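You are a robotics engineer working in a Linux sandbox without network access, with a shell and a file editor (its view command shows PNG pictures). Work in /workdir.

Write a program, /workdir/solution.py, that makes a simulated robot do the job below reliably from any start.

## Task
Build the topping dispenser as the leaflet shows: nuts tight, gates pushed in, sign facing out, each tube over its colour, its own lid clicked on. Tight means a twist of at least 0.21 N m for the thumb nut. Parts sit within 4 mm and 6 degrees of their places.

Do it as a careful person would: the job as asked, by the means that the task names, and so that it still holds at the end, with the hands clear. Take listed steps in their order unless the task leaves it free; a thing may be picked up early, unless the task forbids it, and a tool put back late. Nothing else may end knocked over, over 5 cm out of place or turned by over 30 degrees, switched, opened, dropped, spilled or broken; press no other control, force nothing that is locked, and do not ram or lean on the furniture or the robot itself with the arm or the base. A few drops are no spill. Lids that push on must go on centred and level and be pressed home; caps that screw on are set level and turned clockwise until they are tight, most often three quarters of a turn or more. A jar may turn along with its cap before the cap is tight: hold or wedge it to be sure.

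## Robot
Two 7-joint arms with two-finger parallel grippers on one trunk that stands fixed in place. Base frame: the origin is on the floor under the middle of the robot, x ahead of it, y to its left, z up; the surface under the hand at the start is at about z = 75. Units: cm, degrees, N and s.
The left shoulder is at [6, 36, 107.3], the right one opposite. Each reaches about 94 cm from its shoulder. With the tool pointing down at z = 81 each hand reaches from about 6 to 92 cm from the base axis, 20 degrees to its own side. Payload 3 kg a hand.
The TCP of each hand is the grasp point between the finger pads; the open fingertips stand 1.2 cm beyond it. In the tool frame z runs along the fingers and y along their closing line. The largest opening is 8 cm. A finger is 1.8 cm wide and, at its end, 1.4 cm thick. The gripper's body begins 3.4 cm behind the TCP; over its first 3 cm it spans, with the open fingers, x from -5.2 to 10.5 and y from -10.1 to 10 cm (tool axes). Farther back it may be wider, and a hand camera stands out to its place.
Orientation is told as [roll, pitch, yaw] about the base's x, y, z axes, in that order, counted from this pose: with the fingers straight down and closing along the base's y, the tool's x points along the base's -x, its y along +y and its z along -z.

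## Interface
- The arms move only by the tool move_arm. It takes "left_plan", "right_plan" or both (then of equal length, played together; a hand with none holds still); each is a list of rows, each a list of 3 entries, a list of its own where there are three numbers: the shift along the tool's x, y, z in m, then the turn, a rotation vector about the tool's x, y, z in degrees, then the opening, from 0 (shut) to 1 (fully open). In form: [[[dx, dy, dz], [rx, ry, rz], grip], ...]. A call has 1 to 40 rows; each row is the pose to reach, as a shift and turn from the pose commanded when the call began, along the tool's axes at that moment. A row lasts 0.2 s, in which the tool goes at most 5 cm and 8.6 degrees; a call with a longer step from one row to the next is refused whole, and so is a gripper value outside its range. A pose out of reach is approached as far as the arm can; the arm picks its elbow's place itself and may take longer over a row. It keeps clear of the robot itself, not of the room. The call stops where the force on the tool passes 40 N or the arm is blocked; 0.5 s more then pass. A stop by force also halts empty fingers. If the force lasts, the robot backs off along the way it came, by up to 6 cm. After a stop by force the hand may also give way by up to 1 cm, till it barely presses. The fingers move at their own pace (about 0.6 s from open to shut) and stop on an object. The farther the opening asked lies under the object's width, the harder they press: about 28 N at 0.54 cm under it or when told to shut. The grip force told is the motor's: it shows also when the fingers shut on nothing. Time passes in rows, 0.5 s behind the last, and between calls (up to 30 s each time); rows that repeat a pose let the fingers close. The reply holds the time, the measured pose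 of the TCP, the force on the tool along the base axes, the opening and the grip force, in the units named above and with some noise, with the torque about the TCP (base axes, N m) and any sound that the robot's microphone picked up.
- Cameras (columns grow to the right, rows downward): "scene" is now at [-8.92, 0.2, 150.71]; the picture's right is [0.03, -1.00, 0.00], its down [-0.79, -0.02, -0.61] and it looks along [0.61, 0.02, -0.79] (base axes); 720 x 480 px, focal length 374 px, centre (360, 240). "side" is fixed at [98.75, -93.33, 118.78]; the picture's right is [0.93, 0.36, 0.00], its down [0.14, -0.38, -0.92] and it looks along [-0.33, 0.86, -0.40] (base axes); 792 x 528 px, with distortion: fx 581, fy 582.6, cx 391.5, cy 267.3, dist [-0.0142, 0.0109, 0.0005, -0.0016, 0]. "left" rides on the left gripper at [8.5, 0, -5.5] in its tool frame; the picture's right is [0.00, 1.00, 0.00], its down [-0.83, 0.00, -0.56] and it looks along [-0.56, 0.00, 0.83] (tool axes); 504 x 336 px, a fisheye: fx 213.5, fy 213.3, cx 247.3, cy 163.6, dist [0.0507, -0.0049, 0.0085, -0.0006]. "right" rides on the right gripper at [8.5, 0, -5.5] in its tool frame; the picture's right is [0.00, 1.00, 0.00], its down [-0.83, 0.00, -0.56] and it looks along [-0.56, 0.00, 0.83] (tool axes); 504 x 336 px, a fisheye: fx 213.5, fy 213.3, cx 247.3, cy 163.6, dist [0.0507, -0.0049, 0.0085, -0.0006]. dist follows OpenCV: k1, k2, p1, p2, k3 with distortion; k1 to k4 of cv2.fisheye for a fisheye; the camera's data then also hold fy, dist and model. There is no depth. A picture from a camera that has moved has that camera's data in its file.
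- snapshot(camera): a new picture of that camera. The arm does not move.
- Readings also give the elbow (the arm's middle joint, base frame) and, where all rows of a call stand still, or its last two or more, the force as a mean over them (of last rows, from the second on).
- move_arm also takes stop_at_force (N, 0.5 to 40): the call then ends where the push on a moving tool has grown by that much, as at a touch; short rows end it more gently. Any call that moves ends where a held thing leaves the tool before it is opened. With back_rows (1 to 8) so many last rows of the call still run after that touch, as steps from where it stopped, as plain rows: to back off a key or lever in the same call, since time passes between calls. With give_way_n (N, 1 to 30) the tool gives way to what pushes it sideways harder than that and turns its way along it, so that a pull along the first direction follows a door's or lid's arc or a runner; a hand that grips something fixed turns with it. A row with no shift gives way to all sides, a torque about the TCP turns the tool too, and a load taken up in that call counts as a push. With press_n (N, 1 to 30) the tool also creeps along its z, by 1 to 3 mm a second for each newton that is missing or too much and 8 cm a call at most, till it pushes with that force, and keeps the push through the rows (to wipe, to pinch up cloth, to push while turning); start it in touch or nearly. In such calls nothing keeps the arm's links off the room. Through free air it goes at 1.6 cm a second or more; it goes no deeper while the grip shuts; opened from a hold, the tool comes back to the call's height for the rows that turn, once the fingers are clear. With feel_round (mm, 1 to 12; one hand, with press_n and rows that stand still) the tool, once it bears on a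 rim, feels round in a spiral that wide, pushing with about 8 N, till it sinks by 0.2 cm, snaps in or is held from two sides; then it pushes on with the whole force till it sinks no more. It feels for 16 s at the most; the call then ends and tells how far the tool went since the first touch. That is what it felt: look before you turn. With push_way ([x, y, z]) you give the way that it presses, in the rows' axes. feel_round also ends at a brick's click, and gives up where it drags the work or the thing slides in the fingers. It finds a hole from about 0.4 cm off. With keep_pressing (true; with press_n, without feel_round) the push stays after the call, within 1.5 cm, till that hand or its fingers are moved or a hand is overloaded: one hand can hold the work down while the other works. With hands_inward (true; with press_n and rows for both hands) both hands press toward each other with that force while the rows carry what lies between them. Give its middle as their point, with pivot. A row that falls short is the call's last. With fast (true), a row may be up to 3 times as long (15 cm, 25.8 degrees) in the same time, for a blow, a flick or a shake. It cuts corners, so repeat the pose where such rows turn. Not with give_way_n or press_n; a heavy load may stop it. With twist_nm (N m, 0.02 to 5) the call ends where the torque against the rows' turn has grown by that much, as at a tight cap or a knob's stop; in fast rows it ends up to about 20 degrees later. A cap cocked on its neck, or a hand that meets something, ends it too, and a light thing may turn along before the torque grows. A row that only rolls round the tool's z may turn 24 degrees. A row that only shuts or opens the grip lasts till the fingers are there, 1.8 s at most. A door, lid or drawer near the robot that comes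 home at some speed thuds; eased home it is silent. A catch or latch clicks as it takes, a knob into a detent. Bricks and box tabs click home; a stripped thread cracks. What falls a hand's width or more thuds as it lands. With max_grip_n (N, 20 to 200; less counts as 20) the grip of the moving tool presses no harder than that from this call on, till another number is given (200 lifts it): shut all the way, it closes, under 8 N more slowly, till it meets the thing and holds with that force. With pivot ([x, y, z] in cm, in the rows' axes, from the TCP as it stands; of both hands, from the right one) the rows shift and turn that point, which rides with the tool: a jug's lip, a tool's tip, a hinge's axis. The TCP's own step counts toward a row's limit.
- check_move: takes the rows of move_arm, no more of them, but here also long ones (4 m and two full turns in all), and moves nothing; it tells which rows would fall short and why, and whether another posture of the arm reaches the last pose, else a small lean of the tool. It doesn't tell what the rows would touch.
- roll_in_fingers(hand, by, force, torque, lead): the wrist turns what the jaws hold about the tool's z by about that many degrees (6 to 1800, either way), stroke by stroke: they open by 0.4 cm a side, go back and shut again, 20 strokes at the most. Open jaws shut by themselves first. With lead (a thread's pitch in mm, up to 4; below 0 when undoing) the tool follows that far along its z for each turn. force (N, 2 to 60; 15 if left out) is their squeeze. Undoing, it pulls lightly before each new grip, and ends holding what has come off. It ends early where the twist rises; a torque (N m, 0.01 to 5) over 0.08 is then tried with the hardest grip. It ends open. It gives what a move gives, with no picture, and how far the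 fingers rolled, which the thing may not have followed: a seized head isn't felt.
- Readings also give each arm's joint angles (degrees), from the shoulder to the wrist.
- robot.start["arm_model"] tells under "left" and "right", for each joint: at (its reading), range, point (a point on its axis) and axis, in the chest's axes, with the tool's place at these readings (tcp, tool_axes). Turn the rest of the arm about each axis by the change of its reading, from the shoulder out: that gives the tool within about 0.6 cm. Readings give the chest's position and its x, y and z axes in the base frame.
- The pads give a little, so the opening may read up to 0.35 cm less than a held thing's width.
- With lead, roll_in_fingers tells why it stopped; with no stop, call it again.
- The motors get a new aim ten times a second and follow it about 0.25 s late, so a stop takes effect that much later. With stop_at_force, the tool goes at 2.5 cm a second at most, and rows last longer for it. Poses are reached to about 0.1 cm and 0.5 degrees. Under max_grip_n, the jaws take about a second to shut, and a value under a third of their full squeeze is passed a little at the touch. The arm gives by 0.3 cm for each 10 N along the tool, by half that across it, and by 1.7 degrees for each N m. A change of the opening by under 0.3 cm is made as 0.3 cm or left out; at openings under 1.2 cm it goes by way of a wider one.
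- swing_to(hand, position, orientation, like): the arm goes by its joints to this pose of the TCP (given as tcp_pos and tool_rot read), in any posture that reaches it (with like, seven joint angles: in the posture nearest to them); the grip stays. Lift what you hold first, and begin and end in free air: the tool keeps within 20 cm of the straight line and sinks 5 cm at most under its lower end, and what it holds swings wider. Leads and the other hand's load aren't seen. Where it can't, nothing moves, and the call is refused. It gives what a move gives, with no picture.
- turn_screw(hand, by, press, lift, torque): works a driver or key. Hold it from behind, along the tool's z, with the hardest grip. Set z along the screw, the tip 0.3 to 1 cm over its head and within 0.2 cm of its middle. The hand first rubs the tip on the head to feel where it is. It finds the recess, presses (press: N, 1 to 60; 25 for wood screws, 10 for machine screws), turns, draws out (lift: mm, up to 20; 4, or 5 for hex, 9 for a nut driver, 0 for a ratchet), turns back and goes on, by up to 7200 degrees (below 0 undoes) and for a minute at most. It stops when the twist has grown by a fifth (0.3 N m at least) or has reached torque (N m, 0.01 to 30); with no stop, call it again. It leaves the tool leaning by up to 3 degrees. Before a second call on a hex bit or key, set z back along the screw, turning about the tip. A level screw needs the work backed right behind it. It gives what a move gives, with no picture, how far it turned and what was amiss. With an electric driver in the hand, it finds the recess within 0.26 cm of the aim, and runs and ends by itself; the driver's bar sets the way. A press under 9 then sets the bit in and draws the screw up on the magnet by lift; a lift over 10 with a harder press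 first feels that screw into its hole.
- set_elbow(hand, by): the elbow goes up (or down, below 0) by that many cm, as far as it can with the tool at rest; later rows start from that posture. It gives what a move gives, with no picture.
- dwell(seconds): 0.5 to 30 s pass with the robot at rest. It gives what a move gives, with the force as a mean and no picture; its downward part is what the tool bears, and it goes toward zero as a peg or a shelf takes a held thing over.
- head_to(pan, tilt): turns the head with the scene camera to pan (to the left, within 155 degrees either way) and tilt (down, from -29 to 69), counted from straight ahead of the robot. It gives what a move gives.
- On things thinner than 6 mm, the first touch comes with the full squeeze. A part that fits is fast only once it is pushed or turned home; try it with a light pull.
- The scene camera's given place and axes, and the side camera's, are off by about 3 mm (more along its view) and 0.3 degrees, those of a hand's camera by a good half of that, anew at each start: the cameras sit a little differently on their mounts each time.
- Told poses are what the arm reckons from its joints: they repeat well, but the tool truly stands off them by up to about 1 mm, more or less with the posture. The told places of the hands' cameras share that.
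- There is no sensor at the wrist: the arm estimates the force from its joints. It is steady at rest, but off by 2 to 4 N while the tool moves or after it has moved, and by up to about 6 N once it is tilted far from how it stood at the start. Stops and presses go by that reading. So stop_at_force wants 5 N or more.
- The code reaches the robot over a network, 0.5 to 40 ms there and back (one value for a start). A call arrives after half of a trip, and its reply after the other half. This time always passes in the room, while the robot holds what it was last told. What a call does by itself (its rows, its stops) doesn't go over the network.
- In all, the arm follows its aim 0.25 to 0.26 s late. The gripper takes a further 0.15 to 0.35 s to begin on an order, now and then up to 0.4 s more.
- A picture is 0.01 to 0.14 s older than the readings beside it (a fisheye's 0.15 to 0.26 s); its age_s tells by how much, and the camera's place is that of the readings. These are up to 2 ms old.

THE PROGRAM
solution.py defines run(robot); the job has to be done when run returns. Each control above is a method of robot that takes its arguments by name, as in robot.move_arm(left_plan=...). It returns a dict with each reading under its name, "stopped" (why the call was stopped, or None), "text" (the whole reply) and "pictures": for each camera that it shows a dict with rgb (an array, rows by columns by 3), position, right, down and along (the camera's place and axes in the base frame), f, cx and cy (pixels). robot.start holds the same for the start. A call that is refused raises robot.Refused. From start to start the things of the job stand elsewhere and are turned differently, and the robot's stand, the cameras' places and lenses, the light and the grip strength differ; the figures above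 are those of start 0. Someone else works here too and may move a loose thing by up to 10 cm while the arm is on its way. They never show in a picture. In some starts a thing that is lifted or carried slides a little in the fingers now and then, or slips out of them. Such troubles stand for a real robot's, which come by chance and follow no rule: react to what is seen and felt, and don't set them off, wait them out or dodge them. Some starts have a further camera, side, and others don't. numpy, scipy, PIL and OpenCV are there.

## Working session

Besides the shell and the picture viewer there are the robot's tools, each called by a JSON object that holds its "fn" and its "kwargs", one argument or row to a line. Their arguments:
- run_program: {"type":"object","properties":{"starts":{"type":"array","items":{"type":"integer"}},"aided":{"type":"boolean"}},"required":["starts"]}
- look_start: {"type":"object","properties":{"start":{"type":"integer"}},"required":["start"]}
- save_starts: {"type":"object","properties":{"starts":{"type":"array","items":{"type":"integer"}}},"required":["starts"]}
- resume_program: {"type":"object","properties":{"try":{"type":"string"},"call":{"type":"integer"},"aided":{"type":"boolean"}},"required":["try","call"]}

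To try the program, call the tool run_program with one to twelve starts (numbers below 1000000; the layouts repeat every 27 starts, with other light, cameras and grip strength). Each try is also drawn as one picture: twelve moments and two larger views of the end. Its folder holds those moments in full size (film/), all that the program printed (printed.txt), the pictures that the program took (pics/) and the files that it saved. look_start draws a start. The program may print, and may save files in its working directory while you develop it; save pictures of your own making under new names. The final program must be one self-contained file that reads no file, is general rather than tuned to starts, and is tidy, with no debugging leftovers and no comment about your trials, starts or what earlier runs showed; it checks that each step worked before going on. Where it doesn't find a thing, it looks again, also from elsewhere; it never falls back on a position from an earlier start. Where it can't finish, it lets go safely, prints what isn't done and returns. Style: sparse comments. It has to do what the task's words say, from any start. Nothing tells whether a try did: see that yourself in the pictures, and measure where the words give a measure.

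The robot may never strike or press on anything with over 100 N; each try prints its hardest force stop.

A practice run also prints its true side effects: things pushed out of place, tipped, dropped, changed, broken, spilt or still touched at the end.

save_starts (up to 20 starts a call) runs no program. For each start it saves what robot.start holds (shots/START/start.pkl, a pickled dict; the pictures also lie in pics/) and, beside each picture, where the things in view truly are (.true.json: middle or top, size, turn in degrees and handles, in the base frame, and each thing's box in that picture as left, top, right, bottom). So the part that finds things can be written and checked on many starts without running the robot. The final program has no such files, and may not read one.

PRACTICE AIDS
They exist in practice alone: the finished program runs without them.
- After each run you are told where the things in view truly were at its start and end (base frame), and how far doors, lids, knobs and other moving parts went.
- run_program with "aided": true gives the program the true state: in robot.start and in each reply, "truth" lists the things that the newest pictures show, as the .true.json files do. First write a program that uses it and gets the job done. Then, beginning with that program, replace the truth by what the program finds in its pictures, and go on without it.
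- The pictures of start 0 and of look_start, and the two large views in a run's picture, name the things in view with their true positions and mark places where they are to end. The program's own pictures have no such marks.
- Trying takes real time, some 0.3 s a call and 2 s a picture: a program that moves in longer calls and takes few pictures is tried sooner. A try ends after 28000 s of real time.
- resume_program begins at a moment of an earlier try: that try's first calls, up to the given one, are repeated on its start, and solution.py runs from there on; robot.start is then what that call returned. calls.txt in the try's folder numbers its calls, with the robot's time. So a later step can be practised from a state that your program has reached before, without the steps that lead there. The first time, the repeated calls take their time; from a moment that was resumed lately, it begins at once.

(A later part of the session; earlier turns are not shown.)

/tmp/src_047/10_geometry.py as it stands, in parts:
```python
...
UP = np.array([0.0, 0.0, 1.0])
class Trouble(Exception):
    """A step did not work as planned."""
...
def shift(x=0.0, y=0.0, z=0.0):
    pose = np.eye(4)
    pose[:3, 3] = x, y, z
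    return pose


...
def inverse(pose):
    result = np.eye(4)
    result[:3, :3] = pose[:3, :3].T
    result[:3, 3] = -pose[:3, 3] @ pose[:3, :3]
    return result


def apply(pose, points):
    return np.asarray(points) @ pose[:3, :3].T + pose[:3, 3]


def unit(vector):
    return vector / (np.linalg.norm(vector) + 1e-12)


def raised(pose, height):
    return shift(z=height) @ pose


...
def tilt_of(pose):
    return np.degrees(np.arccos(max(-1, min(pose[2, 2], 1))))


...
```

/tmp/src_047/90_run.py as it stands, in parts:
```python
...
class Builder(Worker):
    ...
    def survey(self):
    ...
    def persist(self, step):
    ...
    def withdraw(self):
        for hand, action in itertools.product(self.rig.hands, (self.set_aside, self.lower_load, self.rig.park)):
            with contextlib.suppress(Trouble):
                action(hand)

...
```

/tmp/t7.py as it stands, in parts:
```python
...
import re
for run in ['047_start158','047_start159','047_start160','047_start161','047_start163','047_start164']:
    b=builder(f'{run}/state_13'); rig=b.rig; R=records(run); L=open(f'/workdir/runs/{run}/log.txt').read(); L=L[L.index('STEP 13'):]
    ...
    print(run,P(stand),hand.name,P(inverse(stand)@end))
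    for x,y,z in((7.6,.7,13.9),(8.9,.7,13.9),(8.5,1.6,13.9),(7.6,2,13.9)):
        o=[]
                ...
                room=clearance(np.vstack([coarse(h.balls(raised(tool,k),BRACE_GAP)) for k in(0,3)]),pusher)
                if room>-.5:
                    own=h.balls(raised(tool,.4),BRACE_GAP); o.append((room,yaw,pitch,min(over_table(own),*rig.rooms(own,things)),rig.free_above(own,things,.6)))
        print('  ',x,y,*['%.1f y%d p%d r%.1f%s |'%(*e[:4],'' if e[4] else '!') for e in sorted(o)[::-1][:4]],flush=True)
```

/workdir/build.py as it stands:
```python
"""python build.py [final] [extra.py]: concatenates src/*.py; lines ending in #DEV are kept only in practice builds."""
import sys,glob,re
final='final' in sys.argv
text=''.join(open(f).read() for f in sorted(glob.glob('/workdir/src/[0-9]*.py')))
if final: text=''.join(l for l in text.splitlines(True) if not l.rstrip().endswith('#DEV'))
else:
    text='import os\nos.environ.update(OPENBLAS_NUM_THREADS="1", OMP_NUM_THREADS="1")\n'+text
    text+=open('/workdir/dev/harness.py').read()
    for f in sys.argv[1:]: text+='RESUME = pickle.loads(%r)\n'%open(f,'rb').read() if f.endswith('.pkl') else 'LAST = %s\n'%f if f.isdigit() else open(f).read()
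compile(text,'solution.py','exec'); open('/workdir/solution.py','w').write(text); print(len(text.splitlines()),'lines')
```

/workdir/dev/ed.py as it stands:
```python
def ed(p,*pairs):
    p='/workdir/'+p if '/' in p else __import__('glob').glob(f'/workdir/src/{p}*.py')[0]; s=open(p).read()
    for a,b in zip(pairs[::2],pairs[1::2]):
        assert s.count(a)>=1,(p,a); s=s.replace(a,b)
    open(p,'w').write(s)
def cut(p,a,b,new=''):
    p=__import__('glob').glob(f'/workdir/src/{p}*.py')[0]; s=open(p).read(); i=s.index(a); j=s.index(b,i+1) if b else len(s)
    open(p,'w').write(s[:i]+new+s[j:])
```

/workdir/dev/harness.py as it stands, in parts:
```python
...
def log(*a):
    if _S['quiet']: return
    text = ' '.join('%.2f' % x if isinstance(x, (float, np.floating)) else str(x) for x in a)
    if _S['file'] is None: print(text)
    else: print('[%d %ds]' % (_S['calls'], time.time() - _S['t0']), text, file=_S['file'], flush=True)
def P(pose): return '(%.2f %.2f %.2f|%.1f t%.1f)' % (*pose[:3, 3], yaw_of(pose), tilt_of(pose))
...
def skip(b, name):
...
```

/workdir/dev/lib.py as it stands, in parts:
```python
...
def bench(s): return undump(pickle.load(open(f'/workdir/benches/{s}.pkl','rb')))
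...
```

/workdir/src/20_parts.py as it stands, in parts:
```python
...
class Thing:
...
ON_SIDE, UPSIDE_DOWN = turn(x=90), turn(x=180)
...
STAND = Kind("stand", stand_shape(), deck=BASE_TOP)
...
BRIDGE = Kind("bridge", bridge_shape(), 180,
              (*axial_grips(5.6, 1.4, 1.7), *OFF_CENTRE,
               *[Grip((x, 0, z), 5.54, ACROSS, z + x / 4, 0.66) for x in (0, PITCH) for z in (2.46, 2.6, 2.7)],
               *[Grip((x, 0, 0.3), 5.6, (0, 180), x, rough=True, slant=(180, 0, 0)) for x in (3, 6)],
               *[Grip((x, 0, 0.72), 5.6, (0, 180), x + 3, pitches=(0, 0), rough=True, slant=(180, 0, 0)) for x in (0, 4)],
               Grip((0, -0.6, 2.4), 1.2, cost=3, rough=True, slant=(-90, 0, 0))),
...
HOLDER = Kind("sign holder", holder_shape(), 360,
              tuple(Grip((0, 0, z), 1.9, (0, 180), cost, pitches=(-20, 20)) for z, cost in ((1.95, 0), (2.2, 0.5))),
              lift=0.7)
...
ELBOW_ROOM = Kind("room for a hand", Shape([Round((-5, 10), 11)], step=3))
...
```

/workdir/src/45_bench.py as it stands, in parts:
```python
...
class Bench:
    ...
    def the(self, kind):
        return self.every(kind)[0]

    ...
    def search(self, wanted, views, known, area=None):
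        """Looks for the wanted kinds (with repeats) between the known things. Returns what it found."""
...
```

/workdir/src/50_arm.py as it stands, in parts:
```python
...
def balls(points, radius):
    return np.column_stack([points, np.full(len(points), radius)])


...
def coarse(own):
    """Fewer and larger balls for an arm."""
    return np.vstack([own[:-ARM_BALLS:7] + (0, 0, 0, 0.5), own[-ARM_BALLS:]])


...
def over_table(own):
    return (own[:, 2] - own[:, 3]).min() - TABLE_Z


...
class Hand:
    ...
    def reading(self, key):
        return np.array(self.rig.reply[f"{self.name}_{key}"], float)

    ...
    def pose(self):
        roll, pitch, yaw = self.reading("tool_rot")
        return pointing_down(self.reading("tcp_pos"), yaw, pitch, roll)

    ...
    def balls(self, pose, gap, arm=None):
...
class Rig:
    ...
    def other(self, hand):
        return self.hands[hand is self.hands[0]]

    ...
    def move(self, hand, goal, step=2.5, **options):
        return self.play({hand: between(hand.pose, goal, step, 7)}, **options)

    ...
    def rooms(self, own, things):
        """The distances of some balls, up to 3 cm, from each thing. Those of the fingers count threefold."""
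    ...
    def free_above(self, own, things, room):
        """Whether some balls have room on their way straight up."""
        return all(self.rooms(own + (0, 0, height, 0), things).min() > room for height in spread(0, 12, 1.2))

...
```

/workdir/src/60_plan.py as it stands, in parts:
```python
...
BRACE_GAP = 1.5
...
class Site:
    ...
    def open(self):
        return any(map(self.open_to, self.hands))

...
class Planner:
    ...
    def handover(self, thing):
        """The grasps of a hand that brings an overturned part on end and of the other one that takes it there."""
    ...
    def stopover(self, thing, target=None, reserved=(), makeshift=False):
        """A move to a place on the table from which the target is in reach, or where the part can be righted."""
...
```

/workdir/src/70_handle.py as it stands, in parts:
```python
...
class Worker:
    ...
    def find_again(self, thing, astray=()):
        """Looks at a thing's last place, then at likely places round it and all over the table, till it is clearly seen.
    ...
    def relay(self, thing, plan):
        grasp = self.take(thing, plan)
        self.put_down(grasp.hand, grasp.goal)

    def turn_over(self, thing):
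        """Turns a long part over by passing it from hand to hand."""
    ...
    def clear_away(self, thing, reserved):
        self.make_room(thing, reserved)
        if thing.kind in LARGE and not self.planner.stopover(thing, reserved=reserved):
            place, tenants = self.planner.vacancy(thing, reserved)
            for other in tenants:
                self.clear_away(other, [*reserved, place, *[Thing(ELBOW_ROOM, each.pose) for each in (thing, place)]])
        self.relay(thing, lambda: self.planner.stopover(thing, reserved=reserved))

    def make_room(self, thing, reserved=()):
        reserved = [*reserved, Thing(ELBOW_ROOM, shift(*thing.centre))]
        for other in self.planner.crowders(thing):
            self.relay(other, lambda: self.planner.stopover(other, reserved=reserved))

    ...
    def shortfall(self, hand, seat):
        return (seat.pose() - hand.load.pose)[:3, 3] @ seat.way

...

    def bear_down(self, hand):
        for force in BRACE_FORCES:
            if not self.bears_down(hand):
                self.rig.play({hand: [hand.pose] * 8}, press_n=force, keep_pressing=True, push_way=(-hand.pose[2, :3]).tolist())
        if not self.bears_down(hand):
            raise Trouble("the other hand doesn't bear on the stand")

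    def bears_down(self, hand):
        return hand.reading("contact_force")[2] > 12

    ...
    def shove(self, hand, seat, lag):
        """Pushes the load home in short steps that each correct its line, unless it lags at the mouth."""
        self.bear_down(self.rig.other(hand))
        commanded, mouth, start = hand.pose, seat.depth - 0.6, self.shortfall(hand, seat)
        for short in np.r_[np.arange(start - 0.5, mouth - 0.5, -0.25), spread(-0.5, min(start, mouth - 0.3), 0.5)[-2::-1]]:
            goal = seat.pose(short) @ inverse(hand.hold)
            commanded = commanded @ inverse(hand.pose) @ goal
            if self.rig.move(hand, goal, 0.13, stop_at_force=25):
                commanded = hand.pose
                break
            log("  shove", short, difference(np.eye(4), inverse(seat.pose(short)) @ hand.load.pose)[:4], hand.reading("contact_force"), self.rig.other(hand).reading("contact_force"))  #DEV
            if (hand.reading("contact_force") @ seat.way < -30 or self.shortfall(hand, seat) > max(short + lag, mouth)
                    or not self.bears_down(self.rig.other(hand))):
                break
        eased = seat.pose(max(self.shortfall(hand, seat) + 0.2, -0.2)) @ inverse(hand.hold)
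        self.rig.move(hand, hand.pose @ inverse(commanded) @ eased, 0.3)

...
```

```bash
cd /workdir && python - <<'E'
s=open('/tmp/t7.py').read()
s=s.replace("if room>-.5:\n","if room>-9:\n                    A=np.vstack([coarse(h.balls(raised(tool,k),BRACE_GAP)) for k in(0,3)]); D=cdist(A[:,:3],pusher[:,:3])-A[:,3:]-pusher[:,3]; i,j=np.unravel_index(D.argmin(),D.shape); info='%s%.1f %s%.1f'%(np.round(apply(inverse(stand),A[i,:3])),A[i,3],np.round(apply(inverse(stand),pusher[j,:3])),pusher[j,3])\n")
s=s.replace("min(over_table(own),*rig.rooms(own,things)),rig.free_above(own,things,.6)))","min(over_table(own),*rig.rooms(own,things)),info))").replace("'' if e[4] else '!'","e[4]").replace("[::-1][:4]","[::-1][:2]").replace("['047_start158','047_start159','047_start160','047_start161','047_start163','047_start164']","['047_start158','047_start159','047_start160']").replace("(8.5,1.6,13.9),(7.6,2,13.9)","(11.3,2.5,10.6),(9.7,2.9,12.44)")
open('/tmp/t7.py','w').write(s)
E
timeout 60 python /tmp/t7.py
```

```text
047_start158 (45.95 8.71 75.00|111.0 t0.0) left (-0.01 -2.84 13.07|-90.0 t175.7)
   7.6 0.7 -1.3 y0 p-45 r1.2[-10.  -9.  20.]0.8 [-10.  -9.  21.]0.8 | -1.5 y210 p60 r0.8[-10.  -4.  23.]0.8 [-10.  -4.  23.]0.8 |
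   8.9 0.7 -1.3 y0 p-45 r1.2[-10.  -1.  27.]0.8 [-10.  -1.  27.]0.8 | -1.4 y210 p60 r1.1[-10.  -3.  21.]0.8 [-10.  -4.  21.]0.8 |
   11.3 2.5 1.1 y0 p-45 r-0.2[-12.   1.  22.]0.8 [-10.  -1.  23.]0.8 | -0.2 y180 p45 r-0.2[-8.  1. 26.]0.8 [-5.  1. 26.]2.5 |
   9.7 2.9 0.2 y0 p-45 r-0.5[-12.  -5.  20.]0.8 [-10.  -5.  20.]0.8 | -1.3 y0 p-30 r-0.7[-10.  -7.  19.]0.8 [-10.  -7.  20.]0.8 |
047_start159 (63.32 3.79 75.00|87.8 t0.0) left (0.16 -2.75 13.18|90.2 t179.8)
   7.6 0.7 -1.1 y0 p-45 r1.2[-10.  -9.  20.]0.8 [-10.  -9.  21.]0.8 | -1.3 y30 p-60 r0.4[-10.  -4.  20.]0.8 [-10.  -4.  20.]0.8 |
   8.9 0.7 -1.1 y0 p-45 r1.2[-10.  -1.  24.]0.8 [-10.  -1.  24.]0.8 | -1.2 y30 p-60 r1.2[-8. -9. 19.]0.8 [-8. -9. 19.]0.8 |
   11.3 2.5 0.7 y0 p-45 r-0.2[-12.   1.  19.]0.8 [-10.   0.  19.]0.8 | -0.4 y180 p45 r-0.2[-10.   1.  24.]0.8 [-9.  0. 24.]0.8 |
   9.7 2.9 -0.1 y0 p-45 r-0.6[-11.  -0.  19.]0.5 [-10.   0.  19.]0.8 | -0.5 y180 p45 r-0.6[-11.   0.  19.]0.5 [-10.   0.  19.]0.8 |
047_start160 (57.68 0.38 75.00|71.7 t0.0) right (0.08 -2.81 13.19|-90.0 t178.5)
   7.6 0.7 -0.9 y180 p-60 r0.2[10. -1. 24.]0.8 [ 9. -1. 24.]0.8 | -1.2 y180 p-45 r1.2[10. -3. 21.]0.8 [10. -4. 21.]0.8 |
   8.9 0.7 -0.9 y180 p-45 r1.2[10. -1. 23.]0.8 [10. -1. 24.]0.8 | -1.0 y180 p-60 r1.2[ 8. -0. 18.]0.5 [ 8.  0. 19.]0.8 |
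   11.3 2.5 1.6 y180 p-60 r-1.0[11.  0. 16.]0.5 [10. -0. 18.]0.8 | 1.1 y0 p60 r-1.0[12.  1. 27.]0.8 [10. -1. 28.]0.8 |
   9.7 2.9 0.0 y180 p-60 r-0.7[10.  1. 18.]0.5 [10. -0. 18.]0.8 | -0.0 y0 p60 r-0.7[10.  1. 18.]0.5 [10. -0. 18.]0.8 |
```

```bash
cd /workdir && cat > /tmp/g2.py <<'E'
import re,glob,numpy as np
np.set_printoptions(precision=1,suppress=True,linewidth=200)
from collections import defaultdict
g=defaultdict(list)
for r in sorted(glob.glob('runs/04[257]_*')):
    yaw=0;cur=None
    for l in open(r+'/log.txt'):
        m=re.search(r'refit stand \(.*?\|([-\d.]+)',l)
        if m: yaw=np.radians(float(m[1]))
        m=re.search(r' brace (\w+) \(([-\d.]+) ([-\d.]+) ([-\d.]+)\|',l)
        if m: bx=float(m[2]); cur=[]; g[(round(abs(bx)/7),float(m[4])>8)].append(cur); M=np.array([[np.cos(yaw)*np.sign(bx),np.sin(yaw)*np.sign(bx),0],[-np.sin(yaw),np.cos(yaw),0],[0,0,1]])
        if cur is not None and (' braced ' in l or ' shove ' in l): cur.append(M@np.array(re.findall(r'\[([^\]]*)\]',l)[-1].split(),float))
for k,v in g.items():
    v=[np.array(c) for c in v if len(c)>3]; q=lambda a:np.percentile(a,[0,10,50,90,100])
    print(k,len(v),'inward at brace',q([c[0,0] for c in v]),'end',q([c[-1,0] for c in v]),'y max',q([c[:,1].max() for c in v]),'ratio%',q([100*(np.hypot(c[:,0],c[:,1])/c[:,2]).max() for c in v]))
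E
python /tmp/g2.py
```

```text
(1, True) 49 inward at brace [-4.  -2.3 -0.1  3.   4.3] end [-3.9 -2.1  0.2  3.3  4.2] y max [ 0.1  5.1  8.  11.3 13.5] ratio% [ 14.6  18.6  29.   39.4 502.5]
(2, True) 49 inward at brace [-3.9 -3.3  1.2  6.1 10.4] end [-8.  -3.4  1.   5.3  9.9] y max [-1.8  0.4  6.3 10.8 12.6] ratio% [ 2.8  7.9 28.6 40.1 45.9]
(2, False) 2 inward at brace [7.  7.  7.1 7.2 7.2] end [3.3 3.7 5.2 6.7 7. ] y max [7.3 7.3 7.7 8.  8.1] ratio% [33.3 33.5 34.5 35.4 35.6]
```

```bash
cd /workdir && cat > /tmp/e10.py <<'E'
exec(open('/workdir/dev/ed.py').read())
ed('70','''    def bear_down(self, hand):
        for force''','''    def bear_down(self, hand):
        """Presses on the stand, down and a little toward its middle, so that its far end bears a share too."""
        stand = self.bench.the(STAND).pose
        way = unit(-UP + 0.4 * stand[:3, 0] * np.sign((stand - hand.pose)[:3, 3] @ stand[:3, 0]))
        for force''','push_way=(-hand.pose[2, :3]).tolist())','push_way=(way @ hand.pose[:3, :3]).tolist())',
'''        commanded, mouth, start = hand.pose, seat.depth - 0.6, self.shortfall(hand, seat)
''','''        commanded, mouth, start = hand.pose, seat.depth - 0.6, self.shortfall(hand, seat)
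        unloaded = hand.reading("contact_force")
''','''            if (hand.reading("contact_force") @ seat.way < -30 or self.shortfall(hand, seat) > max(short + lag, mouth)
                    or not self.bears_down(self.rig.other(hand))):
                break
''','''            aside, ahead, _ = (unloaded - hand.reading("contact_force")) @ seat.pose()[:3, :3]
            if abs(aside) > 10 and 1.6 < short < mouth - 1:
                hand.failures.append(hand.pose)
                self.rig.move(hand, seat.pose(seat.depth + 1.5) @ inverse(hand.hold), 0.2)
                raise Trouble("the stand has given way")
            if (abs(aside) > 13 or ahead > 30 or self.shortfall(hand, seat) > max(short + lag, mouth)
                    or not self.bears_down(self.rig.other(hand))):
                break
''')
E
python /tmp/e10.py; cat > /tmp/g3.py <<'E'
import re,glob,numpy as np
out=[]
for r in sorted(glob.glob('runs/04[257]_*')+glob.glob('runs/039_*')):
    yaw=0;cur=None;last=-9
    for l in open(r+'/log.txt'):
        m=re.search(r'refit stand \(.*?\|([-\d.]+)',l)
        if m: yaw=np.radians(float(m[1]))
        m=re.search(r'shove ([-\d.]+) \[(.*?)\] \[(.*?)\]',l)
        if m:
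            F=np.array(m[3].split(),float)@[np.cos(yaw),np.sin(yaw),0]; s=float(m[1])
            if s>last: F0=F; cur=[0,0,r[5:]]; out.append(cur)
            last=s
            if abs(F-F0)>cur[0]: cur[:2]=round(abs(F-F0),1),s
print(len(out),*sorted(out)[::-1][:12],sep='\n')
E
python /tmp/g3.py
cat > dev/x_flip.py <<'E'

# practice only: overturns the bridge on purpose, has it turned back, and carries the holder
TIME_CAP = 1250
def practice(robot):
    global shows_other_face
    b = Builder(robot); skip(b, 'survey'); b.survey(); skip(b, 'flip')
    t, real = b.bench.the(BRIDGE), shows_other_face
    def over():
        for _ in range(4):
            if tilt_of(t.pose) > 130:
                if b.planner.handover(t)[0]: b.turn_over(t)
                else: b.make_room(t); b.relay(t, lambda: b.planner.stopover(t))
        log('OVER', P(t.pose))
    shows_other_face = lambda *a: False
    t.pose = raised(t.pose @ shift(z=1.2) @ UPSIDE_DOWN, 0.15)
    over()
    shows_other_face = real
    b.find_again(t); log('FOUND', P(t.pose))
    b.persist(over)
    b.find_again(t); log('FOUND', P(t.pose))
    h = b.bench.the(HOLDER)
    b.persist(lambda: b.clear_away(h, [Thing(ELBOW_ROOM, h.pose)])); b.persist(b.return_holder); b.withdraw()
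E
python build.py dev/x_flip.py
```

```text
134
[np.float64(20.1), 1.35, '047_start158']
[np.float64(16.0), -0.5, '039_start132']
[np.float64(13.4), -0.04, '042_start135']
[np.float64(12.0), -0.04, '042_start138']
[np.float64(11.4), 0.43, '042_start144']
[np.float64(7.8), 0.43, '039_start126']
[np.float64(6.5), 0.43, '039_start133']
[np.float64(6.0), -0.5, '039_start133']
[np.float64(5.9), 0.89, '042_start136']
[np.float64(5.8), -0.04, '045_start147']
[np.float64(5.5), -0.04, '047_start163']
[np.float64(5.5), -0.04, '039_start128']
3274 lines
```

```bash
cd /workdir && ls && cat dev/x_flip.py && wc -l src/* solution.py && tail -30 solution.py
```

```text
benches
build.py
dev
pics
runs
shots
solution.py
src
start0
view

# practice only: overturns the bridge on purpose, has it turned back, and carries the holder
TIME_CAP = 1250
def practice(robot):
    global shows_other_face
    b = Builder(robot); skip(b, 'survey'); b.survey(); skip(b, 'flip')
    t, real = b.bench.the(BRIDGE), shows_other_face
    def over():
        for _ in range(4):
            if tilt_of(t.pose) > 130:
                if b.planner.handover(t)[0]: b.turn_over(t)
                else: b.make_room(t); b.relay(t, lambda: b.planner.stopover(t))
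        log('OVER', P(t.pose))
    shows_other_face = lambda *a: False
    t.pose = raised(t.pose @ shift(z=1.2) @ UPSIDE_DOWN, 0.15)
    over()
    shows_other_face = real
    b.find_again(t); log('FOUND', P(t.pose))
    b.persist(over)
    b.find_again(t); log('FOUND', P(t.pose))
    h = b.bench.the(HOLDER)
    b.persist(lambda: b.clear_away(h, [Thing(ELBOW_ROOM, h.pose)])); b.persist(b.return_holder); b.withdraw()
   310 src/10_geometry.py
   269 src/20_parts.py
   300 src/30_view.py
   228 src/40_find.py
   142 src/45_bench.py
   435 src/50_arm.py
   572 src/60_plan.py
   615 src/70_handle.py
   292 src/90_run.py
  3274 solution.py
  6437 total
    _S['step'] = _S.get('step', -1) + 1
    st = globals().get('RESUME')
    if st and _S['step'] < st['step'] or _S['step'] > globals().get('LAST', 99) + 1 or _S['step'] in globals().get('SKIP', ()): return True
    if st and _S['step'] == st['step']: restore(b, st)
    log('STEP', _S['step'], name)
    b.holder_home = b.planner and b.planner.holder_home
    if b.bench: pickle.dump(_state(b), open('state_%02d.pkl' % _S['step'], 'wb'))
    return _S['step'] > globals().get('LAST', 99)

# practice only: overturns the bridge on purpose, has it turned back, and carries the holder
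TIME_CAP = 1250
def practice(robot):
    global shows_other_face
    b = Builder(robot); skip(b, 'survey'); b.survey(); skip(b, 'flip')
    t, real = b.bench.the(BRIDGE), shows_other_face
    def over():
        for _ in range(4):
            if tilt_of(t.pose) > 130:
                if b.planner.handover(t)[0]: b.turn_over(t)
                else: b.make_room(t); b.relay(t, lambda: b.planner.stopover(t))
        log('OVER', P(t.pose))
    shows_other_face = lambda *a: False
    t.pose = raised(t.pose @ shift(z=1.2) @ UPSIDE_DOWN, 0.15)
    over()
    shows_other_face = real
    b.find_again(t); log('FOUND', P(t.pose))
    b.persist(over)
    b.find_again(t); log('FOUND', P(t.pose))
    h = b.bench.the(HOLDER)
    b.persist(lambda: b.clear_away(h, [Thing(ELBOW_ROOM, h.pose)])); b.persist(b.return_holder); b.withdraw()
```

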